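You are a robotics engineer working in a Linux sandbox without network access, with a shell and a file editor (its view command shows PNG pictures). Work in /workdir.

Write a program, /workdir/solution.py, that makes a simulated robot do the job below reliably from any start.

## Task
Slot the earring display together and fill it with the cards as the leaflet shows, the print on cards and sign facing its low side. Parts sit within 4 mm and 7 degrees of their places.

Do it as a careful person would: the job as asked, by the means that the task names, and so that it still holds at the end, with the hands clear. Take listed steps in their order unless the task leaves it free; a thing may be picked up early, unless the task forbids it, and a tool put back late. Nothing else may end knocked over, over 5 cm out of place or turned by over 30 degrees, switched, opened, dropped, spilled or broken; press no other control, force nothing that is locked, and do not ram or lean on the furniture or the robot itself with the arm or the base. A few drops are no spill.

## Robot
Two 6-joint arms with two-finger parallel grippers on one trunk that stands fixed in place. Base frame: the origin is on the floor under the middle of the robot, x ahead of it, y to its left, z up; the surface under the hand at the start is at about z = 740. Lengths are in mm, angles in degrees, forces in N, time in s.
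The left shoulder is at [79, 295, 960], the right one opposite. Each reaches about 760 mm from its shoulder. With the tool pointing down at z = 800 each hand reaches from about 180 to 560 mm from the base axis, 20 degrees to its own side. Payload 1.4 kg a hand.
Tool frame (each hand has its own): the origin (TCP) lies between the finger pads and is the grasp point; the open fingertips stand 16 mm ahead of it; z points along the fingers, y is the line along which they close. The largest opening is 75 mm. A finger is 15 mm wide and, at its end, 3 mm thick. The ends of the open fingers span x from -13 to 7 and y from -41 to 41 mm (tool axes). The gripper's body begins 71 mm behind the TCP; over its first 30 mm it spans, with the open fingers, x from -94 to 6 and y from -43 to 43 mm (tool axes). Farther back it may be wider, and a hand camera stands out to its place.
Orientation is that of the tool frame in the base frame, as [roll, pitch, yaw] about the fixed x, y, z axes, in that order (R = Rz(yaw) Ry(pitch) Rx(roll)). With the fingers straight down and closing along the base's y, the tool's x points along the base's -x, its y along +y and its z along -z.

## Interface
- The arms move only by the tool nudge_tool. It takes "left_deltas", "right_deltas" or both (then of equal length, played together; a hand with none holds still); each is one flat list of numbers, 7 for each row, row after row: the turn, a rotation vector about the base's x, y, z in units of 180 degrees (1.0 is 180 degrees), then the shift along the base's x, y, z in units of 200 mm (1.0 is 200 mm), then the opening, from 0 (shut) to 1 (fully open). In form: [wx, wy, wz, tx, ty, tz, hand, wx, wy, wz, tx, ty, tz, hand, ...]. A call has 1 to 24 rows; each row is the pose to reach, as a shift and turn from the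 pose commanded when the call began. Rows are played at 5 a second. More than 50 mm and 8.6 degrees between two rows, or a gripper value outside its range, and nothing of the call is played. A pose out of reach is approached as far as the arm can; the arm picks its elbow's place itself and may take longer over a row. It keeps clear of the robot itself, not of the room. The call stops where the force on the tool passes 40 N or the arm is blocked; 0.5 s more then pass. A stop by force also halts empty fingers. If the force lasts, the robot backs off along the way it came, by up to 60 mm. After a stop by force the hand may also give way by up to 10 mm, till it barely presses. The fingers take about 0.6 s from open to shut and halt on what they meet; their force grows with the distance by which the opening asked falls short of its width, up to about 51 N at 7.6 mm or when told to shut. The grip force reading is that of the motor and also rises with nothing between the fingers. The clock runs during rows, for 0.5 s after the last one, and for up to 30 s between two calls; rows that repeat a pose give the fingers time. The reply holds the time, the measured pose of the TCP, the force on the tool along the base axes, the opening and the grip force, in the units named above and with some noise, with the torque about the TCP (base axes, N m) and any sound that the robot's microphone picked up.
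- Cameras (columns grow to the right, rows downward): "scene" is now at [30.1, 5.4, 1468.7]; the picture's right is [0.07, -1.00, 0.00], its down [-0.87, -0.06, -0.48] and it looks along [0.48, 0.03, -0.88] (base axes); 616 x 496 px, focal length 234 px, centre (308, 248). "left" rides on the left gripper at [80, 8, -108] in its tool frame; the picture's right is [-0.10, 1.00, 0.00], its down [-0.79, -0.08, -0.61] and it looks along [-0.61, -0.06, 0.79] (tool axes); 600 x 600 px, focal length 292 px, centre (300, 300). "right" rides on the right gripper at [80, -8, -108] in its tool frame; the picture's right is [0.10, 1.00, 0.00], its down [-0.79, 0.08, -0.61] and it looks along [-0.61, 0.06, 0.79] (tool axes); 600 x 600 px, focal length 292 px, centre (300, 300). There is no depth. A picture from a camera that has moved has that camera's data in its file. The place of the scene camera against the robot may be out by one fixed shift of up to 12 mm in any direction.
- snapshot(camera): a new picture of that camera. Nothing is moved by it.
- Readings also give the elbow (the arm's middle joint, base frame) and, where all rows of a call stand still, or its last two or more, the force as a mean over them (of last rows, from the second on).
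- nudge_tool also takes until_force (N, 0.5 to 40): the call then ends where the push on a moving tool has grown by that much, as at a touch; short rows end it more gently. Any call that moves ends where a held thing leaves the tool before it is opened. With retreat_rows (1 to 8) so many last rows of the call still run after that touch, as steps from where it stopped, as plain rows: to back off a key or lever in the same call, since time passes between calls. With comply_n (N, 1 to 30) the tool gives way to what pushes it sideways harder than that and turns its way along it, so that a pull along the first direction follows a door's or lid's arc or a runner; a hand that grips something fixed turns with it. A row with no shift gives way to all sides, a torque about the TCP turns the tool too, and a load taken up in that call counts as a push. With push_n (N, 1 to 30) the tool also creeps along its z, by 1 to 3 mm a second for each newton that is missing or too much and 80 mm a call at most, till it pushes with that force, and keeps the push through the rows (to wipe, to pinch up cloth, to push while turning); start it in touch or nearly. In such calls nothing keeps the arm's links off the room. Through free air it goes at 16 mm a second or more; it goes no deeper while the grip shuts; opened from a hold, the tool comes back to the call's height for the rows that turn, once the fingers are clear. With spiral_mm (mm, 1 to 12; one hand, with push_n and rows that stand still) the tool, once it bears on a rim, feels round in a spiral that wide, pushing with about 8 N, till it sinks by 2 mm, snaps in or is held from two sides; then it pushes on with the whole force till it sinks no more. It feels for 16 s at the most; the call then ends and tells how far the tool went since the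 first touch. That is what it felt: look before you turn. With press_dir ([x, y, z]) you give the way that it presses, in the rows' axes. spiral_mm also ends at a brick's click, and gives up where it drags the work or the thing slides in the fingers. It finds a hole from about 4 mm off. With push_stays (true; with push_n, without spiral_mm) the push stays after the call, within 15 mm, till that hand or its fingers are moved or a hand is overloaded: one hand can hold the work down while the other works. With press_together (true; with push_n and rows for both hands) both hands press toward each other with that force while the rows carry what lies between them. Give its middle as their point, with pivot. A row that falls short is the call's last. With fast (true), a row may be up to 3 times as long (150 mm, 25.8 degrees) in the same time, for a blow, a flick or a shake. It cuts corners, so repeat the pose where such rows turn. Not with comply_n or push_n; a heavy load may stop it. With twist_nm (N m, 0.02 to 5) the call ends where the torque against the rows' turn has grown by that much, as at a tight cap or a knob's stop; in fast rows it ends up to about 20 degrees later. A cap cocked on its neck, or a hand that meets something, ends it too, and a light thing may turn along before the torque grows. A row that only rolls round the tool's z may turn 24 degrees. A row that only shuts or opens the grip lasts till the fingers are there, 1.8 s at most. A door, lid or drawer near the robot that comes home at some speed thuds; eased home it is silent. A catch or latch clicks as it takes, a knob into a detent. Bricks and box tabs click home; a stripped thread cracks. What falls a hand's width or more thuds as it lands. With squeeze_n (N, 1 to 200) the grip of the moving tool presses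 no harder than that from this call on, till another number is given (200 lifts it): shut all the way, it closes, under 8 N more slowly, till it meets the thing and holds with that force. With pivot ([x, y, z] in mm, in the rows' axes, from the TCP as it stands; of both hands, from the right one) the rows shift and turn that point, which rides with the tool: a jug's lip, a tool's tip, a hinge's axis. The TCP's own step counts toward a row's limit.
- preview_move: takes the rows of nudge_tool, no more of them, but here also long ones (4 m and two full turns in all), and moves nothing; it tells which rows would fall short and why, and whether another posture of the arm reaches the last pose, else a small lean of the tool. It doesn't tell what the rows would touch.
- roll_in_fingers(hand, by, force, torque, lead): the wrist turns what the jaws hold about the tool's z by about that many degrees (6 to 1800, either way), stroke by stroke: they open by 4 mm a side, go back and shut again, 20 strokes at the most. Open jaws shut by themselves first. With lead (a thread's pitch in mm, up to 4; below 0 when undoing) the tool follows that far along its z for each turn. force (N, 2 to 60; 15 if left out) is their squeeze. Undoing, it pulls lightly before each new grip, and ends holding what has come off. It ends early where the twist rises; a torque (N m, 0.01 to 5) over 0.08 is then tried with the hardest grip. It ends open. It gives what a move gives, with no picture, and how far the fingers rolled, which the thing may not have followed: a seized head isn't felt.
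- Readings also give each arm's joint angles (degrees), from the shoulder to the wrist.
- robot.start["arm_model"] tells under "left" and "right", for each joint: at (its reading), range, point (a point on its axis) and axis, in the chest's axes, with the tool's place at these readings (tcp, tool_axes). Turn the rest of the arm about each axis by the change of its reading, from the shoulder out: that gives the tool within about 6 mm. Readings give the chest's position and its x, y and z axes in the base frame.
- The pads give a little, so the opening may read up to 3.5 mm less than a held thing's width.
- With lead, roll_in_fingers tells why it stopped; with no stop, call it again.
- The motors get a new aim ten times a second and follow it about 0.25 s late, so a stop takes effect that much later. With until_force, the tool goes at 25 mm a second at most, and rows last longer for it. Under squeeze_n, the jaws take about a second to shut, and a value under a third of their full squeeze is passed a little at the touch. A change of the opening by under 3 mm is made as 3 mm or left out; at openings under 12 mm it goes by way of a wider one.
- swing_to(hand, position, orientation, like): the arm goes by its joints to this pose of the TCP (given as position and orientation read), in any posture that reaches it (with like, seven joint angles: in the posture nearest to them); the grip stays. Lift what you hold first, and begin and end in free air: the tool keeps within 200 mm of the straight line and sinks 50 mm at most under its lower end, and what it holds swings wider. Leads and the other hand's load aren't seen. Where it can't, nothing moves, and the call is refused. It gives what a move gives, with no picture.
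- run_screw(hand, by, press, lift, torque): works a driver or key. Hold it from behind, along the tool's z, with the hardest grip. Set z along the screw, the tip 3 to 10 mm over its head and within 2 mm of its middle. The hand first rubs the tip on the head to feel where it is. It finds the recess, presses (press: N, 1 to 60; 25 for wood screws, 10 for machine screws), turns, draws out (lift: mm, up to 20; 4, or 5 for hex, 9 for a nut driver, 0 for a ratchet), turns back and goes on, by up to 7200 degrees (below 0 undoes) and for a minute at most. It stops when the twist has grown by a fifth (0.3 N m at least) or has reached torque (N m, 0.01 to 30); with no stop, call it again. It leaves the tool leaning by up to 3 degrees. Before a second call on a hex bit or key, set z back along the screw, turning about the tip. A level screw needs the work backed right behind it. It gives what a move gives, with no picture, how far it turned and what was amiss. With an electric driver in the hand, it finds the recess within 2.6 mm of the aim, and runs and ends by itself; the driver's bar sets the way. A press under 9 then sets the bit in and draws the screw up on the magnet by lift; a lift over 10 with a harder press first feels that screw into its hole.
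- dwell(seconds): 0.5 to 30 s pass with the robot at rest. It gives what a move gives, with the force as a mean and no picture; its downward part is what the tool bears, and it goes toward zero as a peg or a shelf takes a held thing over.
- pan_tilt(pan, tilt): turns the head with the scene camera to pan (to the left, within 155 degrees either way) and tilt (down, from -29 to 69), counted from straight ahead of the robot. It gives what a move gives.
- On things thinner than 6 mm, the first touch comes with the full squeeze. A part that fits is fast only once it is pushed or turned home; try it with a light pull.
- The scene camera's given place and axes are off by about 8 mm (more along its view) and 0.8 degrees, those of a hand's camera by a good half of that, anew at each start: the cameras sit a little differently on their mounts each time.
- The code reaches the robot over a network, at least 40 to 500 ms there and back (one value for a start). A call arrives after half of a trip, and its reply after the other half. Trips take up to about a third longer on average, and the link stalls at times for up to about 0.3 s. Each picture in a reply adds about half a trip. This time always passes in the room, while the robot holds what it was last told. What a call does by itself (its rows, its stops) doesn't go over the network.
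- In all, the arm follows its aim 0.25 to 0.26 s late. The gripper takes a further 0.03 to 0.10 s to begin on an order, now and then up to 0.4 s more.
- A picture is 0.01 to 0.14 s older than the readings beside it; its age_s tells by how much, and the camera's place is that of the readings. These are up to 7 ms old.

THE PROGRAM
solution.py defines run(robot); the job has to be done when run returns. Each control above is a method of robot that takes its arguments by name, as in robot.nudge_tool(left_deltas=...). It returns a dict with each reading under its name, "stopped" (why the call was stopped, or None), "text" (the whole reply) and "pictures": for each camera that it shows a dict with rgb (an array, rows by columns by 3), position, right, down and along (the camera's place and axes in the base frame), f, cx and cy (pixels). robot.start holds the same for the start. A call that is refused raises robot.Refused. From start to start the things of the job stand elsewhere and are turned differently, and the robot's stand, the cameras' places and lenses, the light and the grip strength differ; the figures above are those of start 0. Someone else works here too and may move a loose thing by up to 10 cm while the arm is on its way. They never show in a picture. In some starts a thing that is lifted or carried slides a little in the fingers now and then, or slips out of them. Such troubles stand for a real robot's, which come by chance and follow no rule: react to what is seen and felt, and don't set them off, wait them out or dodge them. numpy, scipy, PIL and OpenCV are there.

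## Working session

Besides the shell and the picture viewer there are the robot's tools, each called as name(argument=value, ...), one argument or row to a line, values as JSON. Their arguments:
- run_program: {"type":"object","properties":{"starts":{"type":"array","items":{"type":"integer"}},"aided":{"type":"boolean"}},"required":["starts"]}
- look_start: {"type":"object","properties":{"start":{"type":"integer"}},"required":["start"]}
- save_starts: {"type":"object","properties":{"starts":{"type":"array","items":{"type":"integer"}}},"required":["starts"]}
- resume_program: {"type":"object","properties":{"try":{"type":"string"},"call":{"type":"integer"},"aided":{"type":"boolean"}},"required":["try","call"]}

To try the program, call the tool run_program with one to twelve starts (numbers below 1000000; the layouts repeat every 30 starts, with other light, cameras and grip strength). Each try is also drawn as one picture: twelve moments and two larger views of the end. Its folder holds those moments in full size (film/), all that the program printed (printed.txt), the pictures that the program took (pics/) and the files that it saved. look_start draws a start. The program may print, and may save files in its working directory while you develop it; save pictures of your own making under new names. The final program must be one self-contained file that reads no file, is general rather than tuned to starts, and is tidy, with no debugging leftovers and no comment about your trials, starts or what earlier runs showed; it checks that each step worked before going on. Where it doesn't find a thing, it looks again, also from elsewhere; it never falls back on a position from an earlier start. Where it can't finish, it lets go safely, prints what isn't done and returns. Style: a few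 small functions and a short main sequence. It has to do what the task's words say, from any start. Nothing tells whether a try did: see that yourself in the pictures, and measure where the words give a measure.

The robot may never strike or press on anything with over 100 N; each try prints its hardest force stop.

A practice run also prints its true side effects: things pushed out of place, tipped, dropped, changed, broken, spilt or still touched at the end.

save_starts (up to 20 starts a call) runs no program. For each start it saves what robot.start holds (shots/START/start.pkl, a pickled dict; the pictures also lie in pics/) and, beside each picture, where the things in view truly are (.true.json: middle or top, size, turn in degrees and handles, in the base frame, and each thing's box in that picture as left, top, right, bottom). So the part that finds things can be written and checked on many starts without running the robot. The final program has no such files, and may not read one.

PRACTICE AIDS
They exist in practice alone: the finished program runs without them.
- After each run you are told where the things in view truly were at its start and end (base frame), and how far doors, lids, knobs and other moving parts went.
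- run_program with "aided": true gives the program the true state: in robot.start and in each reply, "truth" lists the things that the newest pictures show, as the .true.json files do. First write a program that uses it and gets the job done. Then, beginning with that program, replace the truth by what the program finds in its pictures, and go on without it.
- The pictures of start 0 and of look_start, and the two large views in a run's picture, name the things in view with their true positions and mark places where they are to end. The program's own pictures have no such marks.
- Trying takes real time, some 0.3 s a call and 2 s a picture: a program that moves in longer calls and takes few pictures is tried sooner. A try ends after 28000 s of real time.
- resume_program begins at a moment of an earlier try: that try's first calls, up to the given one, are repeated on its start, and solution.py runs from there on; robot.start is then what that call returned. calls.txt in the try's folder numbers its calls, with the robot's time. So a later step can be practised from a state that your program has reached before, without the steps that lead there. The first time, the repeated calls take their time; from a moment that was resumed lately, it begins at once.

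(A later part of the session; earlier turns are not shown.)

```bash
cd /workdir && cat src/p5_bench* src/p6_survey*
```

```text
# ---------------------------------------------------------------- the work place

PLATE = np.array([block((-75, 160), (-420, 420), (865, 895))])
FREE = 18.0
LYING = np.array([1, 1, 0.003, 0.001, 0.001, 0.4])


class Bench:
    """The robot, the things that it has found, and the ways between them."""

    def __init__(self, robot):
        self.robot, self.belief, self.random = robot, Belief(), np.random.default_rng(0)
        self.table = Frame(self.belief, None, pose(z=TABLE_Z), (0, 0, 2, 0.1, 0.1, 0))
        self.arms = self.left, self.right = [Arm(robot, self.belief, name) for name in ("left", "right")]
        self.head = Frame(self.belief, None, np.eye(4), (7, 7, 11, 0.6, 0.6, 0.6))
        self.things, self.free, self.heights = [], None, np.full(CELLS.shape[:2], TABLE_Z)
        self.margin = 40.0
        for arm in self.arms:
            self.belief.observe(self.table, arm, inv(self.table.pose) @ arm.pose, np.diag([0.06, 0.06, 0.06, 0, 0, 0]))
            fit(View(robot.start["pictures"][arm.name], arm.camera), arm.fingers, NOTHING)

    def other(self, arm):
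        return self.right if arm is self.left else self.left

    def solids(self, *without):
        standing = [t.solids for t in self.things if t not in without and t.parent not in self.arms]
        return np.concatenate([PLATE] + standing)

    def clearance(self, arm, without=(), extra=NOTHING, alone=False):
        """A function that tells how far the arm, at some joint angles with some hand, is from everything."""
        fixed = np.concatenate([self.solids(*without), extra])
        other = np.concatenate([self.other(arm).solids, self.other(arm).claim])

        def clear(q, hand):
            body = arm.body(q, hand)
            points = np.concatenate([body.reshape(-1, 3), body.mean(1)])
            least = min(gap(body, fixed, 50), (points[:, 2] - self.heights[cell_of(points)]).min())
            return least if alone else min(least, gap(body, other, 75) - 25)
        return clear

    # ---- looking

    def view(self, arm=None):
        """A new picture from a hand or from the head."""
        name = arm.name if arm else "scene"
        picture = self.robot.snapshot(camera=name)["pictures"][name]
        if arm:
            arm.read(camera_read(picture) @ inv(arm.mount))
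        else:
            self.head.local = camera_read(picture)
        return View(picture, arm.camera if arm else self.head)

    def screens(self, camera, *without):
        bodies = [a.solids[:-3] if a.camera is camera else a.solids for a in self.arms]
        return np.concatenate([self.solids(*without)] + bodies)

    def look(self, view):
        """Fit all things in a picture, the plainest first; gives the share of each that was found."""
        def plain(thing):
            seen = inv(view.camera.pose) @ thing.pose
            return thing.parent is self.table, len(Outline(view, thing.shape, seen, NOTHING).pixels) * thing.shape.size[1]
        for arm in self.arms:
            if view.camera is arm.camera and arm.opening > 25 and not arm.held:
                fit(view, arm.fingers, NOTHING, 0.6)
        return {thing: fit(view, thing, self.screens(view.camera))
                for thing in sorted(self.things, key=plain, reverse=True) if thing.colour}

    def haze(self, camera, thing, anchors, solids):
        """How unsure a thing would be against the anchors after a picture from this camera pose."""
        def information(t):
            own = Outline(Lens(), t.shape, inv(camera) @ t.pose, moved(inv(t.pose), solids)).information(0.6)[1]
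            back = adjoint(inv(t.pose) @ thing.pose)
            return back.T @ own @ back
        loose = inv(sum(map(information, anchors)) + np.diag([0.3, 0.3, 0.3, 3, 3, 3])) if anchors else np.zeros((6, 6))
        seen = information(thing)
        return inv(inv(np.eye(6) + seen @ loose) @ seen + 0.1 * np.eye(6)).diagonal()

    def viewpoints(self, arm, middle, count):
        """Random joint angles from which the hand's camera sees a point, clear of everything."""
        clear, hand, found = self.clearance(arm), arm.hand, []
        least = (-180, 15, 170, -30, -28, 14) if self.margin == FREE else (-180, 30, 270, -30, -28, 14)
        for turn, slope, far, roll, across, up in self.random.uniform(least, (180, 75, 380, 30, 28, 36), (3000, 6)):
            sight = pose(*middle, rz=turn) @ pose(ry=90 + slope) @ pose(z=-far, rz=90 + roll)
            q = arm.joints(sight @ pose(rx=-up) @ pose(ry=across) @ inv(arm.camera.seat))
            if arm.leeway(q) > 4 and clear(q, hand) > self.margin + 5:
                found.append(q)
                if len(found) == count:
                    break
        return found

    def watch(self, arm, thing, anchors=(), elsewhere=False):
        """Take the hand's camera to where it sees a thing well, unless it does already."""
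        middle, weights = thing.solids.mean((0, 1)), (1, 1, 1, 0.3, 1, 1)
        solids, now = np.concatenate([self.solids(), self.other(arm).solids]), arm.true_q

        def cost(q):
            screens = np.concatenate([solids, arm.body(q, arm.hand)[:-3]])
            way = norm(q - now)
            haze = np.sqrt(self.haze(arm.tool(q) @ arm.camera.seat, thing, anchors, screens) @ weights)
            return haze * (1 + way / 500) * (3 if elsewhere and way < 35 else 1) * (0.7 if way == 0 else 1)
        options = self.viewpoints(arm, middle, 40) + [now] * (not elsewhere)
        for q in sorted(options, key=cost)[:6]:
            way = [] if q is now else self.route(arm, q)
            if way is not None:
                return self.go(arm, way)
        raise Trouble(f"no way to look at the {thing.name}")

    # ---- moving

    def route(self, arm, goal, alone=False):
        """Joint angles that lead the arm to a goal clear of everything, or None."""
        clear, hand = self.clearance(arm, alone=alone), arm.hand
        ends = [(arm.tool(q), clear(q, hand)) for q in (arm.true_q, goal)]

        def passable(q):
            here = arm.tool(q)[:3, 3]
            need = min(self.margin, *(max(room - 3, min(room - 0.5, 3)) + 0.15 * norm(here - tool[:3, 3]) for tool, room in ends))
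            return clear(q, hand) >= need

        def detour(tool, size):
            inward = unit((arm.shoulder - tool)[:3, 3] * (1, 1, 0)) * self.random.uniform(-0.1, 0.9)
            shift = size * self.random.uniform(0.2, 1) * (inward + self.random.normal((0, 0, 1), 0.15))
            return arm.joints(pose(*shift) @ tool)
        for size in np.linspace(0, 320, 130):
            way = [detour(tool, size + 40) for tool, _ in ends if size and self.random.random() < 0.8]
            if size > 200:
                way.insert(len(way) // 2, detour(arm.tool((arm.true_q + goal) / 2), size))
            if all(arm.leeway(q) > 0 for q in way):
                stops = [arm.true_q] + way + [goal]
                dense = [q for a, b in zip(stops, stops[1:]) for q in arm.steps(a, b, 16)]
                if all(map(passable, dense[2::4] + dense[0::4] + dense[1::2])):
                    return way + [goal]
        return None

    def go(self, arm, way):
        if way:
            arm.bias += 0.5 * arm.follow([q for q in way for _ in range(2)][:-1])

    def travel(self, arm, goal, then=()):
        """Go to a goal; the other arm makes way if it would be too near there or at the joint angles that follow."""
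        other = self.other(arm)
        crowded = any(gap(arm.body(q, arm.hand), other.solids, 70) < 25 + FREE for q in [goal, *then])
        way = None if crowded else self.route(arm, goal)
        if way is None and norm(other.true_q - other.rest) > 10:
            self.go(other, self.route(other, other.rest))
            way = self.route(arm, goal)
        if way is None:
            raise Trouble(f"no free way for the {arm.name} arm")
        self.go(arm, way)

    def park(self):
        for arm in self.arms:
            if norm(arm.true_q - arm.rest) > 10:
                self.travel(arm, arm.rest)

    def way_out(self, arm, clear, tool, hand, rise=0.0):
        """Joint angles from a tool pose, first risen upright, out to free air; and the least room on that way."""
        inward = unit((arm.shoulder - tool)[:3, 3] * (1, 1, 0))
        best = None, -99.0
        for direction in unit(np.array([(0, 0, 1), (0, 0, 1) - tool[:3, 2], 0.45 * inward + (0, 0, 1)])):
            way, least = [], 99.0
            for length in range(0, 150, 8):
                way.append(arm.joints(pose(*direction * length) @ raised(tool, rise)))
                room = clear(way[-1], hand)
                least = min(least, arm.leeway(way[-1]), room + max(4 - length / 4, 0))
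                if least <= best[1] or least < 0:
                    break
                if room > FREE - length / 16 and length >= 16:
                    best = way, least
                    break
            if best[1] > 5:
                break
        return best


# ---------------------------------------------------------------- finding the parts

ROUGH = (6, 6, 0.1, 0.02, 0.02, 2.5)
CARD_COLOURS = ("red", "yellow", "green")
SPOTS = [(190, 0), (190, 270), (190, -270), (400, 0), (400, 400), (400, -400), (620, 200), (620, -200)]


class Survey(Bench):
    """Finds the kit at the start, and again whatever has been moved."""

    def __init__(self, robot):
        super().__init__(robot)

        def lying(name, shape, colour, yaw):
            return Thing(name, shape, colour, self.table, pose(rz=yaw), np.zeros(6))
        self.base = lying("base", BASE, "walnut", -90)
        self.stand = lying("holder of the sides", SIDE_HOLDER, "wood", 0)
        self.holder = lying("card holder", CARD_HOLDER, "wood", -90)
        self.rails = [lying("rail", RAIL, "wood", 90) for _ in range(3)]
        slotted = (0.3, 0.2, 0.1, 0.7, 0.1, 0.2)
        self.sides = [Thing("side", SIDE, "white", self.stand, pose(0, y, 6), slotted) for y in (0, -52)]
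        self.sign = Thing("sign", SIGN, "blue", self.stand, pose(0, 52, 6, rz=180), slotted)
        self.cards = [Thing("card", CARD, None, self.holder, pose(x, y, 6), (0.4, 0.3, 0.3, 2.5, 0.3, 0.6))
                      for y in (54.6, -3.4, -61.4) for x in (-66, 0, 66)]

    def group(self, thing):
        """A thing and all that stands on it."""
        return [thing] + [t for t in self.sides + self.rails + self.cards + [self.sign] if t.bearer is thing is not t]

    def locate(self, view, thing):
        """Search a whole picture for a thing that lies on the table."""
        group, belief, former = self.group(thing), self.belief, (thing.parent, thing.seat)
        solids, trials = self.screens(view.camera, *group), []

        def trial(place):
            thing.put(self.table, place, 40 * LYING)
            belief.observe(view.camera, thing, belief.between(view.camera, thing)[0], np.diag([0.06, 0.06, 0, 0, 0, 0.2]))
            return fit(view, thing, np.concatenate([solids] + [t.solids for t in group])) or 0
        before = belief.x.copy(), belief.P.copy()
        for score, place in candidates(view, thing, solids):
            place = place if place[:2, 0] @ former[1][:2, 0] > 0 else place @ pose(rz=180)
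            if gap(moved(self.table.pose @ place, thing.shape.solids), self.solids(*group)) > -6:
                trials.append((trial(place) + score / 2, place))
                belief.x, belief.P = before[0].copy(), before[1].copy()
        merit, place = max(trials, key=lambda t: t[0], default=(0, None))
        if merit < 1.1:
            thing.put(*former, ROUGH)
            return False
        self.things += [t for t in group if t not in self.things]
        trial(place)
        thing.doubt(3 * LYING)
        return True

    def overview(self, pan):
        self.park()
        self.robot.pan_tilt(pan=pan, tilt=60)
        self.head.doubt((1, 1, 1, 0.1, 0.1, 0.1))
        return self.view()

    def search(self, thing):
        """Look for a thing from the head, and then from the hands all over the table."""
        if any(self.locate(self.overview(pan), thing) for pan in (0, 20, -20)):
            return
        for x, y in SPOTS:
            arm, dummy = self.arms[y < 0], Thing("table", RAIL, None, self.table, pose(x, y, rz=90), [0] * 6)
            self.watch(arm, dummy)
            view = self.view(arm)
            self.look(view)
            if self.locate(view, thing):
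                return
        raise Trouble(f"the {thing.name} is nowhere to be seen")

    def confirm(self, arm, thing):
        """Is a thing on the table still where it was? If not, find it."""
        thing.doubt(2 * LYING)
        view = self.view(arm)
        if (self.look(view)[thing] or 0) > 0.4:
            return True
        if not self.locate(view, thing):
            self.search(thing)
        return False

    def tints(self, view):
        """For each card, how much of each colour the picture shows on its upper part."""
        eye, solids, tints = view.camera.pose[:3, 3], self.screens(view.camera, *self.cards), []
        for card in self.cards:
            points = moved(card.pose, np.mgrid[-15:16:5, :1, 42:55:4].reshape(3, -1).T)
            pixels = view.project(moved(inv(view.camera.pose), points))
            others = np.concatenate([solids] + [c.solids for c in self.cards if c is not card])
            seen = ~hidden(eye, points, others) & (abs(pixels - view.centre) < view.centre).all(1)
            area = abs(unit(eye - points) @ card.pose[:3, 1]) * (view.f / norm(eye - points, axis=1)) ** 2
            tints.append([likeness(view.at(pixels[None])[0], colour) @ (seen * area) for colour in CARD_COLOURS])
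        return np.array(tints)

    def survey(self):
        overview = self.overview(0)
        for thing in (self.base, self.stand, self.holder):
            if not self.locate(overview, thing):
                self.search(thing)
        missing = [rail for rail in self.rails if not self.locate(overview, rail)]
        self.free, self.heights = lay_of_land(overview, self.solids()[1:])
        tints = self.tints(overview)
        for arm, holder in zip(self.arms, (self.holder, self.stand)):
            for thing in (holder, self.base, holder, self.base):
                self.watch(arm, thing, elsewhere=True)
                view = self.view(arm)
                self.look(view)
                tints += self.tints(view)
            self.park()
        for card, column in zip(self.cards, linear_sum_assignment(np.repeat(-unit(tints), 3, 1))[1]):
            card.colour = CARD_COLOURS[column // 3]
            card.name = card.colour + " card"
        self.margin = FREE
        for rail in missing:
            self.search(rail)
        self.free, self.heights = lay_of_land(self.overview(0), self.solids()[1:])
```

```bash
cd /workdir && cat src/p7_handling* src/p8_job*
```

```text
# ---------------------------------------------------------------- taking and setting in parts

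def grips(spots, tilts, frame=np.eye(4)):
    """Tool poses on a board's faces, tilted in its plane, each with how unhandy it is."""
    return [(cost + abs(tilt) / 20, frame @ pose(x, 0, z, rz=flip) @ pose(ry=180 - tilt * np.cos(flip * RAD)))
            for x, z, cost in spots for tilt in tilts for flip in (0, 180)]


# how a part is held: the grips, how the hand may lean out of its plane to take it, and how far the fingers open
Handle = namedtuple("Handle", "grips leans opening")
HANDLES = {
    SIDE: Handle(grips([(22, 88, 0), (25, 95, 0.5), (15, 82, 0.5), (32, 86, 0.5)], (25, 32, 39, 46, 53)), (0,), 20),
    RAIL: Handle(grips([(x, z, abs(x) / 25 + z - 20) for x in (0, -30, 30, -60, 60) for z in (20, 23)], (0, -15, 15, -28, 28, -40, 40)),
                 (0, -8, 8, -16, 16, -24, 24), 32),
    CARD: Handle(grips([(0, 58.5, 0)], (0, -10, 10, -20, 20, -30, 30)), (0, -3, 3), 14),
    SIGN: Handle(grips([(x, 42, abs(x) / 25) for x in (0, -25, 25, -50, 50)], (0, -12, 12, -24, 24, -36, 36, -48, 48)), (0,), 16),
    BASE: Handle([grip for end in (0, 180) for grip in grips([(x, 29, abs(x) / 40) for x in (0, -40, 40)], (0, -20, 20, -35, 35),
                                                             pose(rz=end) @ pose(112, rz=90))], (0,), 22)}

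# where a part belongs: a function for its pose, how deep it sinks there, and the things that form the place
Seat = namedtuple("Seat", "where depth anchors")
Plan = namedtuple("Plan", "arm grip lean goal merit", defaults=(None, 0))
PRESS = (6,)


def leaning(lean):
    return pose(z=9, rx=lean) @ pose(z=-9)


def reach(arm, tool):
    """How many degrees the joints have to spare at a tool pose and a little over it."""
    spare = arm.leeway(arm.joints(tool))
    return spare if spare < 0 else min(spare, arm.leeway(arm.joints(raised(tool, 22))), 12)


class Handling(Survey):
    """Takes parts from where they are to their seats."""

    def takings(self, part):
        """The arms, grips and leans that reach a part, with their merit."""
        handle, here = HANDLES[part.shape], level(part.pose)
        options = [(reach(arm, here @ leaning(lean) @ grip), cost + abs(lean) / 3, Plan(arm, grip, lean))
                   for arm in self.arms for cost, grip in handle.grips for lean in handle.leans]
        return [option for option in options if option[0] > 0.5]

    def bare_way(self, arm, part, place, tool):
        """The way of the open hand from a part at a place out to free air, and the room on it."""
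        solids = moved(place, part.shape.solids) if part is not self.base else NOTHING
        clear = self.clearance(arm, [part], solids, alone=True)
        return self.way_out(arm, clear, tool, jaws(HANDLES[part.shape].opening))

    def laden_way(self, arm, part, grip, tool):
        """The way of the hand with a part from over its place out to free air, and the room on it."""
        hand = np.concatenate([jaws(part.shape.size[1]), moved(inv(grip), part.shape.solids)])
        return self.way_out(arm, self.clearance(arm, [part], alone=True), tool, hand, 20)

    def plan(self, part, goals):
        """The best way of holding a part on its way to one of these poses, or None."""
        here, options, best = level(part.pose), [], None
        for spare, cost, plan in self.takings(part):
            for goal in goals:
                least = min(spare, reach(plan.arm, goal @ plan.grip))
                if least > 0.5:
                    options.append(plan._replace(goal=goal, merit=least / 2 - cost))
        for plan in sorted(options, key=lambda option: -option.merit):
            arm, grip, lean, goal, merit = plan
            room, tool, need = 8, here @ leaning(lean) @ grip, max(best.merit - merit, 0) if best else 0
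            for way, *where in ((self.bare_way, here, tool), (self.bare_way, goal, goal @ grip),
                                (self.laden_way, grip, tool), (self.laden_way, grip, goal @ grip)):
                if room > need:
                    room = min(room, way(arm, part, *where)[1])
            if room > need:
                best = plan._replace(merit=merit + room)
        return best

    def close_on(self, part, plan):
        """Put the fingers round a part and shut them; False if it is no longer there."""
        arm, grip = plan.arm, leaning(plan.lean) @ plan.grip
        way = self.bare_way(arm, part, level(part.pose), level(part.pose) @ grip)[0]
        if way is None:
            return False
        arm.grip(HANDLES[part.shape].opening)
        self.travel(arm, way[-1], way)
        if not self.confirm(arm, part.bearer):
            return False
        way = self.bare_way(arm, part, level(part.pose), level(part.pose) @ grip)[0] or way
        arm.follow(way[:1:-1], pace=16)
        if not self.confirm(arm, part.bearer):
            return False
        arm.settle(arm, level(part.pose) @ leaning(plan.lean) @ pose(z=12) @ plan.grip, 1.2)
        arm.settle(arm, level(part.pose) @ grip, 1.0)
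        off = unpose(grip @ inv(arm.pose) @ level(part.pose)) * (1, 0, 1, 0, 1, 0)
        arm.grip(0)
        part.put(arm, inv(plan.grip) @ pose(*off), (0.7, 0.15, 0.7, 0.3, 0.7, 0.3))
        arm.held = part
        return True

    def take(self, part, goals):
        """Lift a part so that it can go to one of these poses; gives the arm and that pose."""
        for _ in range(4):
            plan = self.plan(part, goals())
            if plan is None:
                raise Trouble(f"the {part.name} is out of reach")
            if self.close_on(part, plan):
                arm = plan.arm
                rise = [arm.joints(raised(arm.pose, height)) for height in (4, 10)]
                arm.follow(rise + (self.laden_way(arm, part, inv(part.seat), arm.pose)[0] or []), pace=12)
                return arm, plan.goal
        raise Trouble(f"the {part.name} could not be taken")

    def carry(self, arm, part, goal):
        """Bring a held part over a pose."""
        grip = inv(part.seat)
        way = self.laden_way(arm, part, grip, goal @ grip)[0]
        if way is None:
            raise Trouble(f"no way to the place of the {part.name}")
        self.travel(arm, way[-1], way)
        arm.claim = arm.body(way[-1], arm.hand)
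        arm.follow(way[::-1], pace=16)

    def release(self, arm, part, parent, sigma):
        arm.relax()
        part.put(parent, inv(parent.pose) @ part.pose, sigma)
        arm.held = None
        arm.grip(HANDLES[part.shape].opening)
        way = self.bare_way(arm, part, part.pose, arm.pose)[0]
        arm.follow(way[1:] if way else [arm.joints(raised(arm.pose, height)) for height in (10, 25, 40)], pace=16)
        arm.claim = NOTHING

    def inspect(self, arm, part, seat):
        """See from both hands how a held part stands to its seat."""
        part.doubt((0.5, 0.05, 0.5, 0.1, 0.7, 0.1))
        self.base.doubt(LYING / 2)
        return [self.look(self.view(eye))[part] or 0 for eye in (self.other(arm), arm)]

    def offset(self, part, seat):
        return unpose(inv(seat.where()) @ part.pose)

    def insert(self, arm, part, seat):
        """Lower a held part at its seat until it goes in, and press it home."""
        def tool(height):
            return raised(seat.where(), height) @ inv(part.seat)
        self.watch(self.other(arm), part, seat.anchors)
        for attempt in range(24):
            if attempt % 3 == 0:
                self.inspect(arm, part, seat)
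            arm.settle(part, raised(seat.where(), seat.depth + 2), (0.8, 0.7, 1.0, 1.0, 0.6, 100 / part.shape.size[0]), 4)
            arm.step(tool(seat.depth - 6))
            if self.offset(part, seat)[2] < seat.depth - 3.7:
                arm.step(tool(-2))
                for force in PRESS:
                    arm.press(part.pose[:3, 3], force)
                    self.offset(part, seat)
                arm.press(part.pose[:3, 3], 1)
                self.inspect(arm, part, seat)
                if self.offset(part, seat)[2] < 2.5:
                    return
            arm.relax()
            arm.step(tool(seat.depth + 3.5))
        raise Trouble(f"the {part.name} does not go in")

    def fit_in(self, part, seat):
        turns = (0, 180) if part.shape is RAIL else (0,)
        arm, goal = self.take(part, lambda: [seat.where() @ pose(rz=turn) for turn in turns])
        if goal[:3, 0] @ seat.where()[:3, 0] < 0:
            part.put(arm, part.seat @ pose(rz=180), (0.7, 0.15, 0.7, 0.3, 0.7, 0.3))
        self.carry(arm, part, raised(seat.where(), seat.depth - 10))
        self.insert(arm, part, seat)
        parent = seat.anchors[0]
        self.release(arm, part, parent, (0.7, 0.7, 1.5, 1.5, 0.7, 0.5))
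        for eye in (self.other(arm), arm):
            self.look(self.view(eye))
        if (abs(self.offset(part, seat)) > (2.5, 2.5, 2, 6, 3, 3)).any():
            raise Trouble(f"the {part.name} does not sit right")


# ---------------------------------------------------------------- the display

SIDE_Z = 8.0
NOTCHES = ((-52, 25.5), (-8, 55.5), (36, 85.5))
CARD_Z = 8.0
POST_NOTCH = (62, 162)
# on the base: the two sides, the sign, and the cards in the corners
PLACES = ([pose(x, 0, SIDE_Z, rz=90) for x in (-100, 100)] + [pose(0, POST_NOTCH[0], SIDE_Z + POST_NOTCH[1])]
          + [pose(x, y, SIDE_Z + z + CARD_Z) for x in (-62, 62) for y, z in NOTCHES[::2]])


def footprint(place, shape, border):
    """Points all over the ground that a thing covers, with a border."""
    x, y = shape.size[:2] / 2 + border
    return moved(place, np.mgrid[-x:x:21j, -y:y:9j, :1].reshape(3, -1).T)


def slide(stops):
    """Close poses on the table through these poses."""
    path = []
    for a, b in zip(stops, stops[1:]):
        shift, turn = (b - a)[:3, 3], heading(inv(a) @ b)
        count = int((norm(shift) + 2 * abs(turn)) / 12) + 1
        path += [pose(*shift * k / count) @ a @ pose(rz=turn * k / count) for k in range(1, count + 1)]
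    return path


class Display(Handling):
    """The steps of the leaflet."""

    def handiness(self, site, takings):
        """How well the hardest part can be set in with the base at a site."""
        least = 99
        for place, options in zip(PLACES, takings):
            best = -99
            for spare, cost, plan in options:
                if spare / 2 - cost > best < least:
                    there = reach(plan.arm, site @ place @ plan.grip)
                    best = max(best, min(spare, there) / 2 - cost if there > 1 else -99)
            least = min(least, best)
        return least

    def path_to(self, site):
        """A way for the base to slide to a site past the holders, or None."""
        here, holders = level(self.base.pose), np.concatenate([self.stand.solids, self.holder.solids])
        need = min(12, gap(self.base.solids, holders) - 1)
        for size in np.linspace(0, 1, 60):
            end = site if abs(heading(inv(here) @ site)) < 90 + 20 * size * self.random.normal() else site @ pose(rz=180)
            direct = slide([here, end])
            middle = pose(*self.random.normal(0, 70 * size, 2)) @ direct[len(direct) // 2] @ pose(rz=self.random.normal(0, 40 * size))
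            path = slide([here, middle, end])
            if all(gap(moved(place, BASE.solids), holders) > need and self.free[cell_of(footprint(place, BASE, -5))].all() for place in path):
                return path
        return None

    def in_the_way(self, path):
        swept = np.concatenate([moved(place, BASE.solids) for place in path])
        return [rail for rail in self.rails if gap(rail.solids, swept) < 25], swept

    def choose_path(self):
        """The way of the base to a site where the hands reach all seats."""
        takings = [self.takings(part) for part in self.sides + [self.sign] + self.cards[3:5] * 2]
        holders, sites = np.concatenate([self.stand.solids, self.holder.solids]), []
        for x, y, yaw in self.random.uniform((260, -130, -120), (440, 90, -65), (500, 3)):
            site = pose(x, y, self.table.pose[2, 3], rz=yaw)
            room = gap(moved(site, BASE.solids), holders)
            if room > 15 and self.free[cell_of(footprint(site, BASE, 5))].all():
                sites.append((self.handiness(site, takings) + room / 30, site))
        best = -50, None
        for merit, site in sorted(sites, key=lambda s: -s[0])[:60]:
            for part, place in zip(self.sides + [self.sign], PLACES):
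                plan = self.plan(part, [site @ place]) if merit > best[0] else None
                merit = min(merit, plan.merit - 6) if plan else -99
            path = self.path_to(site) if merit > best[0] else None
            if path:
                best = max(best, (merit - len(path) / 30 - 0.2 * len(self.in_the_way(path)[0]), path), key=lambda b: b[0])
        if best[1] is None:
            raise Trouble("there is no place within reach to build the display")
        return best[1]

    def put_aside(self, rail, swept):
        """Lay a rail where it is easy to take and out of the way of the base."""
        others, places = np.concatenate([self.solids(rail), swept]), []
        for x, y, yaw in self.random.uniform((230, -560, -180), (560, 560, 180), (1500, 3)):
            place = pose(x, y, self.table.pose[2, 3], rz=yaw)
            room = gap(moved(place, RAIL.solids), others, 70)
            if room > 30 and self.free[cell_of(footprint(place, RAIL, 20))].all():
                spare = max(reach(arm, place @ grip) for arm in self.arms for _, grip in HANDLES[RAIL].grips[:2])
                places.append((room / 10 + spare - norm((place - rail.pose)[:3, 3]) / 150, place))
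        places = [place for _, place in sorted(places, key=lambda p: -p[0])]
        for first in range(0, len(places), 4):
            if self.plan(rail, places[first:first + 4]):
                arm, goal = self.take(rail, lambda: places[first:first + 4])
                self.carry(arm, rail, raised(goal, -8))
                self.look(self.view(arm))
                arm.settle(rail, raised(goal, 4), (4, 4, 1.5, 1.5, 0.8, 3))
                arm.step(raised(level(rail.pose), goal[2, 3] - rail.pose[2, 3] - 1) @ inv(rail.seat))
                self.release(arm, rail, self.table, ROUGH)
                rail.put(self.table, pose(*rail.seat[:2, 3], rz=heading(rail.seat)), ROUGH)
                return self.confirm(arm, rail)
        raise Trouble("there is no room to put a rail aside")

    def hauling(self, path):
        """The hold on an end wall of the base that takes it farthest along a path."""
        best = -99, None
        for spare, cost, plan in self.takings(self.base):
            arm, clear, steps = plan.arm, self.clearance(plan.arm, [self.base], alone=True), 0
            for place in path:
                q = arm.joints(place @ plan.grip)
                if arm.leeway(q) < 4 or clear(q, jaws(22)) < 7:
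                    break
                steps += 1
            merit = steps + spare / 4 - cost
            if steps and merit > best[0] and self.bare_way(arm, self.base, None, self.base.pose @ plan.grip)[1] > 2:
                best = merit, plan._replace(goal=path[:steps])
        if best[1] is None:
            raise Trouble("the base is out of reach")
        return best[1]

    def haul(self, plan):
        """Slide the base by an end wall."""
        base, arm = self.base, plan.arm
        self.travel(arm, arm.true_q, [arm.joints(place @ plan.grip) for place in plan.goal])
        if not self.close_on(base, plan):
            return False
        for place in plan.goal + plan.goal[-1:] * 4:
            if place is not plan.goal[-1] or norm(unpose(inv(place) @ base.pose)[[0, 1, 5]]) > 3:
                arm.pull(place @ inv(base.seat))
        self.release(arm, base, self.table, ROUGH)
        base.put(self.table, pose(*base.seat[:2, 3], rz=heading(base.seat)), ROUGH)
        return self.confirm(arm, base)

    def set_base(self):
        """Slide the base to where both hands can work on it, its front towards the robot."""
        path = self.choose_path()
        for _ in range(10):
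            off = unpose(inv(path[-1]) @ self.base.pose)
            if norm(off[:2]) < 10 and abs(off[5]) < 3:
                if self.base.pose[0, 1] < 0:
                    self.base.put(self.table, self.base.seat @ pose(rz=180), LYING)
                return
            rails, swept = self.in_the_way(path)
            if rails:
                self.put_aside(rails[0], swept)
            else:
                self.haul(self.hauling(path))
                path = self.path_to(path[-1]) or self.choose_path()
        raise Trouble("the base does not slide to its place")

    def bridge(self, x, z):
        """The pose of a part that rests on the same point of both sides."""
        a, b = (moved(side.pose, np.array([x, 0, z])) for side in self.sides)
        along = unit(b - a)
        across = unit(np.cross(self.base.pose[:3, 2], along))
        return np.r_[np.c_[along, across, np.cross(along, across), (a + b) / 2], [(0, 0, 0, 1)]]

    def set_side(self, number):
        self.fit_in(self.sides[number], Seat(lambda: self.base.pose @ PLACES[number], 22 - SIDE_Z, [self.base]))

    def set_rail(self, number):
        seat = Seat(lambda: self.bridge(*NOTCHES[number]), 10.5, [self.base] + self.sides)
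        loose = self.rails[number:]
        rail = next((r for r in loose if self.plan(r, [seat.where(), seat.where() @ pose(rz=180)])), None)
        if rail is None:
            rail = loose[0]
            self.put_aside(rail, NOTHING)
        self.rails[number:] = [rail] + [r for r in loose if r is not rail]
        self.fit_in(rail, seat)

    def set_card(self, colour, x):
        rail = self.rails[2 - CARD_COLOURS.index(colour)]
        card = next(c for c in self.cards if c.colour == colour and c.parent is self.holder)
        self.fit_in(card, Seat(lambda: rail.pose @ pose(x, 0, CARD_Z), 18 - CARD_Z, [rail, self.base]))

    def set_sign(self):
        self.fit_in(self.sign, Seat(lambda: self.bridge(*POST_NOTCH), 14, [self.base] + self.sides))


def leaflet(display):
    """The steps in their order: what each is called, and how it is done."""
    return ([("finding the parts", display.survey, ()), ("the base", display.set_base, ())]
            + [(f"side {k + 1}", display.set_side, (k,)) for k in range(2)]
            + [(f"rail {k + 1}", display.set_rail, (k,)) for k in range(3)]
            + [(f"{colour} card {k + 1}", display.set_card, (colour, x)) for colour in CARD_COLOURS for k, x in enumerate((62, 0, -62))]
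            + [("the sign", display.set_sign, ()), ("clearing the hands", display.park, ())])


def run(robot):
    display = Display(robot)
    steps = leaflet(display)
    try:
        while steps:
            steps[0][1](*steps[0][2])
            del steps[0]
    except (Trouble, robot.Refused) as trouble:
        print(f"Stopped, as {trouble}. Not done: {', '.join(step[0] for step in steps)}.")
```

```bash
cd /workdir && cat dev.py mk.sh build.py fake.py lk.py; cat runs/014_start0/log.txt | tail -60
```

```text
# ================= DEV ONLY
import pickle, zlib, io, time, traceback, os, sys
np.set_printoptions(precision=2, suppress=True, linewidth=200)
SH = dict(BASE=BASE, SIDE=SIDE, RAIL=RAIL, CARD=CARD, SIGN=SIGN, CARD_HOLDER=CARD_HOLDER, SIDE_HOLDER=SIDE_HOLDER)
LOGF = None
def log(*a):
    global LOGF
    if LOGF is None: LOGF = open('log.txt', 'w')
    print(*a, file=LOGF, flush=True)
class Rob:
    def __init__(s, r): s.r = r; s.start = r.start; s.Refused = r.Refused; s.n = 0; s.t = 0; s.last = None; s.pic = None
    def __getattr__(s, k):
        def f(**kw):
            r = getattr(s.r, k)(**kw); s.n += 1; s.t = r.get('t', s.t); s.last = r
            if k == 'snapshot': s.pic = r['pictures'][kw['camera']]
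            if r.get('stopped'): log('   STOPPED', s.n, r['stopped'], r['text'][:300])
            elif k == 'nudge_tool' and 'sound' in r['text'].lower(): log('   SOUND', s.n, [l for l in r['text'].split('\n') if 'sound' in l.lower()])
            return r
        return f
def dumps(o):
    b = io.BytesIO(); p = pickle.Pickler(b)
    def pid(x):
        if isinstance(x, Rob) or type(x).__name__ == 'Fake': return 'robot'
        if isinstance(x, type) and x.__name__ in globals() and x is globals()[x.__name__] and x.__module__ == Bench.__module__: return 'G' + x.__name__
        if isinstance(x, Shape): return next((k for k, v in SH.items() if v is x), None)
    p.persistent_id = pid; p.dump(o); return zlib.compress(b.getvalue(), 1)
def loads(b, robot=None):
    u = pickle.Unpickler(io.BytesIO(zlib.decompress(b)))
    u.persistent_load = lambda k: robot if k == 'robot' else SH[k] if k in SH else globals()[k[1:]]
    return u.load()
def fmt(v): return '[' + ' '.join(f'{x:.1f}' for x in v) + ']'
def trace(cls, name, say):
    f = getattr(cls, name)
    def g(s, *a, **k):
        t0 = time.process_time(); r = f(s, *a, **k)
        m = say(s, r, *a, **k)
        if m: log(f' {s.robot.n} t{s.robot.t:.0f} {name} {m}' + (f' cpu{time.process_time()-t0:.0f}' if time.process_time() - t0 > 3 else ''))
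        return r
    setattr(cls, name, g)
_look = Bench.look
SAVE = True
def look(s, view):
    if SAVE:
        fr, h = s.free, s.heights; s.free = s.heights = None
        who = next((a.name for a in s.arms if a.camera is view.camera), 'scene')
        open(f'look{s.robot.n:04d}.z', 'wb').write(dumps((s, who, {k: (cv2.imencode('.jpg', v, [1, 97])[1] if k == 'rgb' else v) for k, v in s.robot.pic.items()})))
        s.free, s.heights = fr, h
    return _look(s, view)
Bench.look = look
def short(t): return {'holder of the sides': 'stand', 'card holder': 'holder'}.get(t.name, t.name.split()[0][:4]) + ('*' if isinstance(t.parent, Arm) else '')
trace(Bench, 'look', lambda s, r, v: next((a.name for a in s.arms if a.camera is v.camera), 'scene') + ' ' + ' '.join(f'{short(t)}{q*100:.0f}' for t, q in r.items() if q is not None and (t.shape is not CARD or t.parent is not s.holder)))
trace(Survey, 'locate', lambda s, r, v, t: f'{t.name} {r} {fmt(unpose(t.pose)[[0,1,5]])}')
def tilt(g): return f'{fmt(g[:3,3])} tilt{np.degrees(np.arctan2(g[0,2],-g[2,2])):.0f} flip{int(g[1,1]<0)}'
trace(Handling, 'plan', lambda s, r, p, g: f'{p.name} ' + (f'{r.arm.name} {tilt(r.grip)} lean{r.lean}' if r else 'None'))
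trace(Handling, 'close_on', lambda s, r, p, pl: f'{p.name} {r} w{pl.arm.opening:.1f}' + (f' off{fmt(unpose(pl.grip@p.seat))}' if r else ''))
trace(Handling, 'inspect', lambda s, r, arm, p, seat: f'off{fmt(s.offset(p, seat))} sd{fmt(np.sqrt(s.belief.spread(seat.anchors[0], p).diagonal()))}')
trace(Handling, 'offset', lambda s, r, p, seat: fmt(r) + (f' F{fmt(p.parent.force)} lead{fmt(p.parent.aim-p.parent.q-p.parent.bias)}' if isinstance(p.parent, Arm) else ''))
trace(Arm, 'settle', lambda s, r, fr, goal, *a: f'{s.name} {fmt(unpose(inv(goal)@fr.pose))}')
trace(Arm, 'pull', lambda s, r, tool: f'{s.name} {fmt(unpose(inv(tool)@s.pose))} F{fmt(s.force)}')
trace(Bench, 'go', lambda s, r, arm, way: way and f'{arm.name} n{len(way)} q{fmt(way[-1])} err{fmt(arm.true_q-way[-1])} bias{fmt(arm.bias)}')
trace(Display, 'choose_path', lambda s, r: f'{fmt(unpose(r[-1])[[0,1,5]])} n{len(r)} rails{len(s.in_the_way(r)[0])}')
trace(Display, 'hauling', lambda s, r, p: f'{r.arm.name} {fmt(r.grip[:3,3])} {len(r.goal)}/{len(p)}')
RESUME = None; STOP = 99; EXTRA = None
def run(robot):
    rob = Rob(robot); t0 = time.time(); k = 0
    if RESUME:
        d, k, rob.n = loads(open(RESUME, 'rb').read(), rob)
    else: d = Display(rob)
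    steps = leaflet(d)
    try:
        while k < min(len(steps), STOP):
            log('STEP', k, steps[k][0], 'call', rob.n, 't', rob.t, 'real', int(time.time() - t0), 'cpu', int(time.process_time()))
            steps[k][1](*steps[k][2]); k += 1
            open(f'ck{k:02d}.z', 'wb').write(dumps((d, k, rob.n)))
        if EXTRA: EXTRA(d)
        print('done', k, 't', int(rob.t), 'real', int(time.time() - t0))
    except Exception as e:
        log(traceback.format_exc()); print('FAILED in', k, steps[min(k, len(steps) - 1)][0], repr(e)[:200])
        open('ckfail.z', 'wb').write(dumps((d, k, rob.n)))
#!/bin/bash
# mk.sh "STOP=1" ...
cd /workdir; printf '%s\n' "$@" > opt.py; python3 build.py dev.py opt.py; cat core.py dev.py > devcore.py; python3 -c "import solution"
import glob,sys
core=''.join(open(f).read() for f in sorted(glob.glob('/workdir/src/p*.py')))
open('/workdir/core.py','w').write(core)
if len(sys.argv)>1:
    open('/workdir/solution.py','w').write(core if sys.argv[1]=='final' else core+''.join(open('/workdir/'+f).read() for f in sys.argv[1:]))
from devcore import *
import devcore
from tr import truth
from multiprocessing import Pool
class Fake:
    class Refused(Exception): pass
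    def __init__(s,S): s.start=S;s.p={n:pose_read(S,n) for n in('left','right')};s.n=0;s.t=0
    def pan_tilt(s,**k): pass
    def nudge_tool(s,**k):
        n='left' if 'left_deltas' in k else 'right';R=np.reshape(k[n+'_deltas'],(-1,7));s.n+=1;s.t+=len(R)/5+.8
        D=np.diff(np.r_[np.zeros((1,7)),R],axis=0);assert norm(D[:,3:6],axis=1).max()<.25
        r=R[-1];M=s.p[n].copy();M[:3,:3]=pose(0,0,0,*r[:3]*180)[:3,:3]@M[:3,:3];M[:3,3]+=r[3:6]*200;s.p[n]=M
        from scipy.spatial.transform import Rotation as Ro
        return {n+'_position':M[:3,3],n+'_orientation':Ro.from_matrix(M[:3,:3]).as_euler('xyz',True),n+'_gripper_width':r[6]*75,n+'_force':[0,0,0],'stopped':None}
Arm.FRICTION=Arm.FRICTION*0
class D(Display):
    def view(s,arm=None): s.robot.n+=1;return None
    def look(s,v): return {t:.8 for t in s.things}
def make(st):
    S=pickle.load(open(f'shots/{st}/start.pkl','rb'));T=truth(st);d=D(Fake(S));get=lambda k:[t for t in T if k in t['name']]
    P=lambda t,dy=0:pose(*t['centre'][:2],0,rz=t['yaw']+dy)
    cs=get('earring card');H=P(cs[0]);c=np.mean([t['centre'] for t in cs],0);H[:2,3]=c[:2];assert len(cs)==9
    rails=get('rail')+[dict(centre=[171,-57],yaw=-89)]
    for t,M in zip([d.base,d.stand,d.holder]+d.rails,[P(get('base')[0]),P(max(get('stepped'),key=lambda t:t['centre'][1]),90),H@pose(0,3.4)]+[P(r) for r in rails]):
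        t.put(d.table,M,LYING);d.things+=d.group(t)
    for c in d.cards: c.colour=min(cs,key=lambda t:norm(c.pose[:2,3]-t['centre'][:2]))['name'].split()[0];c.name=c.colour+' card'
    p=S['pictures']['scene'];d.head.local=camera_read(p);ys=d.stand.pose[1,3]
    free,H=lay_of_land(View(p,d.head),np.concatenate([d.solids()[1:],d.left.solids,d.right.solids]))
    box=(CELLS[...,0]>150)&(CELLS[...,0]<max(560,d.base.solids[...,0].max()+10))&(CELLS[...,1]>ys-130)&(CELLS[...,1]<d.holder.pose[1,3]+220)
    d.free=free|box;d.heights=np.where(box,740,np.minimum(H,np.where(CELLS[...,0]<600,800,1040)));d.margin=FREE;d.park();return d
def one(st):
    devcore.LOGF=open(f'v/fake{st}.txt','w');d=make(st);t0=time.process_time();fails=[]
    for name,f,a in leaflet(d)[1:LAST]:
        log('STEP',name)
        try: f(*a)
        except Trouble as e:
            fails.append(f'{name}: {e}');open(f'v/fake{st}.z','wb').write(dumps(d.__dict__))
            if 'card' not in name or any(x.held for x in d.arms): break
    L=open(f'v/fake{st}.txt').read()
    return f"{st} site{fmt(unpose(d.base.pose)[[0,1,5]])} t{d.robot.t:.0f} cpu{time.process_time()-t0:.0f} hauls{L.count('hauling')} aside{L.count('close_on rail')-3} {fails}"
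LAST=99
if __name__=='__main__':
    with Pool(2) as p:
        for r in p.imap(one,[int(a) for a in sys.argv[1:]] or range(30)): print(r,flush=True)
# lk.py RUN n n n [-c crop thing] : replay looks and overlay
from devcore import *
import devcore,glob
from mont import mont
devcore.SAVE=False
def load(run,n):
    run=glob.glob(f'runs/{int(run):03d}_*')[0] if run.isdigit() else glob.glob('runs/*'+run)[0]
    d,who,p=loads(open(f'{run}/look{int(n):04d}.z','rb').read());p['rgb']=cv2.imdecode(p['rgb'],1)
    return d,View(p,d.head if who=='scene' else getattr(d,who).camera),who
def overlay(d,view,sc=1.5,crop=None,dots=True):
    im=np.ascontiguousarray(np.clip(view.rgb,0,255).astype(np.uint8)[:,:,::-1]);o0=np.zeros(2)
    if crop is not None:
        c=view.project(moved(inv(view.camera.pose),crop[0]));h=crop[1];o0=np.clip(c-h,0,np.array(im.shape[1::-1])-2*h).astype(int);im=im[o0[1]:o0[1]+2*h,o0[0]:o0[0]+2*h]
    im=cv2.resize(im,None,fx=sc,fy=sc,interpolation=cv2.INTER_CUBIC)
    for t in d.things*dots:
        o=Outline(view,t.shape,t.belief.between(view.camera,t)[0],moved(inv(t.pose),d.screens(view.camera)))
        for u in (o.pixels+.5-o0)*sc:
            if 0<=u[1]<im.shape[0] and 0<=u[0]<im.shape[1]: im[int(u[1]),int(u[0])]=(255,0,255) if t.colour in('white','green') else (255,255,0)
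    return im
if __name__=='__main__':
    A=[a for a in sys.argv[2:] if a[0]!='-'];F={a[1]:a[2:] for a in sys.argv[2:] if a[0]=='-'};ims=[]
    for n in A:
        d,v,who=load(sys.argv[1],n)
        if 'b' not in F: r=devcore._look(d,v);print(n,who,' '.join(f'{short(t)}{q*100:.0f}' for t,q in r.items() if q is not None))
        crop=None;sc=float(F.get('s',1))
        if 'c' in F:
            t=next((a.held for a in d.arms if a.held),d.base) if 't' not in F else eval('d.'+F['t']);crop=(moved(t.pose,np.array(eval(F.get('p','0,0,10')))),int(F['c']));sc=300*sc/crop[1]
        ims.append(overlay(d,v,sc,crop,'n' not in F))
    cv2.imwrite('v/a.png',mont(ims,int(F.get('w',2))))
STEP 2 side 1 call 116 t 0 real 0 cpu 0
 116 t0 plan side right [22.0 0.0 88.0] tilt39 flip0 lean0
 119 t257 go left n1 q[55.0 -8.0 98.0 72.0 0.0 0.0] err[-0.1 -0.2 -0.3 0.1 0.4 -0.5] bias[0.1 0.1 -0.0 -0.1 0.0 0.1]
 121 t265 go right n3 q[1.6 19.5 107.4 18.6 -18.3 24.5] err[-0.1 0.1 0.2 0.2 0.3 0.0] bias[0.0 0.0 -0.2 -0.1 -0.1 -0.1]
 122 t265 look right stand61 side62 side51 sign62
 124 t268 look right stand65 side64 side55 sign64
 127 t273 settle right [0.5 -0.4 -0.6 0.1 -0.0 -0.1]
 128 t275 settle right [-0.6 0.0 -0.4 -0.0 -0.2 -0.1]
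 129 t277 close_on side True w5.4 off[-0.5 0.0 -0.6 0.0 0.2 0.0]
 132 t288 go right n3 q[47.5 48.9 62.2 59.1 -37.4 73.8] err[0.0 0.0 0.2 0.2 0.6 -0.1] bias[0.0 0.0 -0.2 -0.2 -0.4 -0.1]
 135 t300 go left n1 q[-10.9 65.2 41.0 71.2 -48.9 43.5] err[0.2 0.1 0.1 -0.6 0.4 -0.2] bias[-0.0 0.1 -0.0 0.3 -0.2 0.2]
 136 t300 look left stand79 base80 holder0 side*56 side58 sign75
 137 t300 look right stand78 holder63 base49 side*52 side65 sign66
 137 t300 offset [-1.6 0.3 21.3 -0.2 -0.3 0.1] F[-0.3 -1.3 0.1] lead[-0.3 0.6 0.1 -0.2 -0.1 -0.1]
 137 t300 inspect off[-1.6 0.3 21.3 -0.2 -0.3 0.1] sd[0.3 0.2 0.2 0.1 0.1 0.1]
 139 t304 settle right [0.7 -0.6 -0.2 -0.0 -0.2 -0.1]
 140 t306 offset [0.5 0.1 10.2 0.1 -0.0 -0.1] F[-0.9 0.8 2.0] lead[-0.2 0.8 0.3 -0.4 0.5 -0.1]
 142 t309 offset [-1.6 0.1 4.5 -0.0 0.0 0.3] F[-0.3 -0.2 3.7] lead[-0.1 1.8 1.1 0.7 1.3 -0.0]
 143 t310 offset [-2.6 -0.4 -2.5 -0.3 0.2 0.3] F[1.7 1.4 7.6] lead[0.0 2.6 1.4 2.0 2.2 -0.1]
 144 t312 offset [-4.6 -1.0 -4.6 -0.4 0.5 0.4] F[-1.4 -1.7 14.7] lead[0.0 5.2 2.8 2.1 3.6 -0.1]
 145 t314 offset [-6.2 -2.8 -7.5 -0.9 0.6 0.5] F[-0.3 0.8 21.3] lead[-0.0 7.6 4.5 2.7 5.9 0.1]
 147 t316 look left stand74 base82 holder46 side*60 side52 sign71
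 148 t316 look right stand78 holder66 base72 side*46 side59 sign77
 148 t316 offset [-1.2 -0.4 -1.1 -0.6 -0.1 0.1] F[1.4 2.4 3.7] lead[-0.1 1.0 0.9 0.0 1.4 -0.1]
 148 t316 inspect off[-1.2 -0.4 -1.1 -0.6 -0.1 0.1] sd[0.2 0.1 0.1 0.1 0.1 0.1]
 148 t316 offset [-1.2 -0.4 -1.1 -0.6 -0.1 0.1] F[1.4 2.4 3.7] lead[-0.1 1.0 0.9 0.0 1.4 -0.1]
 152 t323 look left stand69 base83 holder49 side60 side54 sign72
 153 t323 look right stand79 holder62 base79 side45 side58 sign64
 153 t323 offset [0.2 -0.1 -0.7 -0.5 -0.0 0.0]
```

```bash
cd /workdir && ls runs/014_start0 | head -30; tail -3 runs/014_start0/calls.txt; tail -40 runs/013_start0/log.txt; cat opt.py
```

```text
calls.txt
ck03.z
film
film.png
log.txt
look0122.z
look0124.z
look0136.z
look0137.z
look0147.z
look0148.z
look0152.z
look0153.z
pics
printed.txt
solution.py
151 322.6 s nudge_tool
152 323.1 s snapshot
153 324.0 s snapshot
 153 t327 look right stand77 side53 sign66
 155 t331 look right stand73 side52 sign71
 156 t333 settle right [-0.2 0.1 1.0 0.1 -0.2 0.0]
 157 t334 settle right [0.3 -0.5 0.2 -0.2 -0.1 0.1]
 158 t336 close_on side True w5.4 off[-0.0 0.0 0.4 0.0 0.1 0.0]
 161 t347 go right n3 q[38.9 6.5 126.7 30.8 -35.7 63.5] err[0.1 -0.1 1.0 -0.6 -0.2 -0.0] bias[-0.0 -0.2 -0.2 -0.4 -0.2 -0.2]
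 163 t355 go left n3 q[-29.4 32.1 72.7 55.7 -39.9 20.5] err[-0.0 -0.0 -0.2 0.4 -0.6 0.5] bias[-0.1 -0.0 0.2 -0.2 -0.0 -0.2]
 164 t355 look left stand85 base66 side*64 side66 sign70
 165 t355 look right stand76 base79 side*51 sign56 side42
 165 t355 offset [-1.7 1.7 21.7 -0.3 0.2 -0.4] F[-0.1 -0.2 -0.4] lead[-0.2 0.3 0.4 -0.4 0.2 -0.3]
 165 t355 inspect off[-1.7 1.7 21.7 -0.3 0.2 -0.4] sd[0.3 0.1 0.2 0.1 0.1 0.1]
 166 t358 settle right [0.4 -0.2 -0.9 0.1 0.0 -0.0]
 167 t360 offset [0.6 1.1 12.3 0.4 -0.1 0.1] F[-1.2 -0.9 1.1] lead[0.2 0.9 0.1 0.1 -0.2 0.3]
 169 t362 pull right [-7.9 2.0 -8.9 -0.2 -1.9 -0.8] F[-11.5 1.8 23.4]
 170 t362 look left stand84 base70 side*62 side69 sign66
 171 t362 look right stand77 base78 side*40 sign55 side30
 171 t362 offset [1.1 1.3 11.5 -0.7 -0.7 0.9] F[-11.5 1.8 23.4] lead[-1.5 4.5 2.1 -4.7 2.8 1.0]
 171 t362 inspect off[1.1 1.3 11.5 -0.7 -0.7 0.9] sd[0.3 0.1 0.2 0.1 0.1 0.1]
 171 t362 offset [1.1 1.3 11.5 -0.7 -0.7 0.9] F[-11.5 1.8 23.4] lead[-1.5 4.5 2.1 -4.7 2.8 1.0]
 174 t367 look left stand85 base68 side*61 side69 sign71
 175 t367 look right stand73 base70 side*50 sign49 side0
 175 t367 offset [-2.4 0.4 15.9 -0.3 0.4 -0.1] F[-0.4 0.1 -2.7] lead[-0.4 -0.7 -0.0 0.1 0.3 0.1]
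 175 t367 inspect off[-2.4 0.4 15.9 -0.3 0.4 -0.1] sd[0.3 0.1 0.2 0.1 0.1 0.1]
 183 t379 settle right [0.3 0.9 0.1 0.2 0.0 -0.0]
 184 t380 offset [1.0 2.4 13.4 0.4 -0.2 0.1] F[-0.6 -0.3 2.1] lead[0.2 0.9 0.5 -0.2 -0.3 0.2]
 187 t383 look left stand84 base69 side*64 side69 sign70
 188 t383 look right stand75 base78 side*50 sign64 side59
 188 t383 offset [-0.7 -1.3 16.0 -0.3 0.1 0.0] F[0.3 -0.8 -1.8] lead[-0.1 -1.0 -0.2 0.1 0.0 0.0]
 188 t383 inspect off[-0.7 -1.3 16.0 -0.3 0.1 0.0] sd[0.3 0.1 0.2 0.1 0.1 0.1]
 190 t387 settle right [-0.4 -0.1 -0.8 0.1 0.2 -0.2]
 191 t388 offset [-0.8 -0.4 11.5 -0.2 0.1 0.2] F[-0.5 0.3 1.4] lead[0.2 0.6 0.4 -0.5 -0.4 -0.0]
 193 t391 pull right [-0.9 -0.4 -0.8 0.1 -0.1 -0.1] F[-2.1 -0.8 4.8]
 194 t391 look left stand84 base70 side*67 side68 sign69
 195 t391 look right stand75 base77 side*44 sign53
 195 t391 offset [-1.0 -0.1 -1.0 -0.3 0.1 -0.1] F[-2.1 -0.8 4.8] lead[-0.3 0.9 0.8 -1.7 0.1 -0.0]
 195 t391 inspect off[-1.0 -0.1 -1.0 -0.3 0.1 -0.1] sd[0.3 0.1 0.2 0.1 0.1 0.1]
 195 t391 offset [-1.0 -0.1 -1.0 -0.3 0.1 -0.1] F[-2.1 -0.8 4.8] lead[-0.3 0.9 0.8 -1.7 0.1 -0.0]
 199 t398 look left stand81 base70 side66 side67 sign72
 200 t398 look right stand76 base79 side48 sign71 side43
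 200 t398 offset [-0.3 0.1 -0.9 -0.1 0.2 -0.0]
STOP=3
RESUME='/workdir/runs/013_start0/ck02.z'
PRESS=(4,8,14,22)
```

```bash
cd /workdir && ./mk.sh "STOP=99" "RESUME='/workdir/runs/014_start0/ck03.z'" "PRESS=(4,8,12)" && echo ok
```

```text
ok
```

resume_program(
  try="014_start0",
  call=153,
)

```text
start 0: the program ran to its end; ended at 809 s after 276 calls; force stops 0; side effects: none; picture: runs/015_start0/film.png
truly, at the start (base frame, mm): display base middle [545.0, -68.0, 751.0], turned 180.0 degrees; stepped side middle [492.0, -315.0, 834.0], turned -119.0 degrees; stepped side middle [467.0, -361.0, 834.0], turned -119.0 degrees; slotted rail middle [368.0, 364.0, 749.0], turned 31.0 degrees; slotted rail middle [291.0, -85.0, 749.0], turned -82.0 degrees; slotted rail middle [366.0, -6.0, 749.0], turned -96.0 degrees; green earring card middle [510.0, 166.0, 775.0], turned -104.0 degrees; green earring card middle [471.0, 244.0, 775.0], turned -104.0 degrees; green earring card middle [550.0, 88.0, 775.0], turned -104.0 degrees; yellow earring card middle [438.0, 116.0, 775.0], turned -104.0 degrees; yellow earring card middle [583.0, 215.0, 775.0], turned -104.0 degrees; yellow earring card middle [527.0, 230.0, 775.0], turned -104.0 degrees; red earring card middle [567.0, 151.0, 775.0], turned -104.0 degrees; red earring card middle [494.0, 102.0, 775.0], turned -104.0 degrees; red earring card middle [454.0, 180.0, 775.0], turned -104.0 degrees; card holder middle [514.0, 165.0, 748.0], turned -104.0 degrees
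truly, at the end (base frame, mm): display base middle [386.0, -59.0, 751.0], turned -120.0 degrees; stepped side middle [435.0, 27.0, 836.0], turned -120.0 degrees; stepped side middle [336.0, -145.0, 836.0], turned -120.0 degrees; slotted rail middle [417.0, -76.0, 841.0], turned 60.0 degrees; slotted rail middle [340.0, -33.0, 784.0], turned 60.0 degrees; slotted rail middle [379.0, -54.0, 812.0], turned -120.0 degrees; green earring card middle [506.0, 167.0, 775.0], turned -104.0 degrees; green earring card middle [466.0, 246.0, 775.0], turned -104.0 degrees; green earring card middle [546.0, 89.0, 775.0], turned -104.0 degrees; yellow earring card middle [433.0, 118.0, 775.0], turned -104.0 degrees; yellow earring card middle [577.0, 217.0, 775.0], turned -104.0 degrees; yellow earring card middle [522.0, 231.0, 775.0], turned -104.0 degrees; red earring card middle [384.0, -129.0, 869.0], turned -120.0 degrees; red earring card middle [489.0, 104.0, 775.0], turned -104.0 degrees; red earring card middle [450.0, 182.0, 775.0], turned -104.0 degrees; blue sign middle [517.0, -270.0, 768.0], turned 151.0 degrees
FAILED in 7 red card 1 Trouble('the red card does not sit right')
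```

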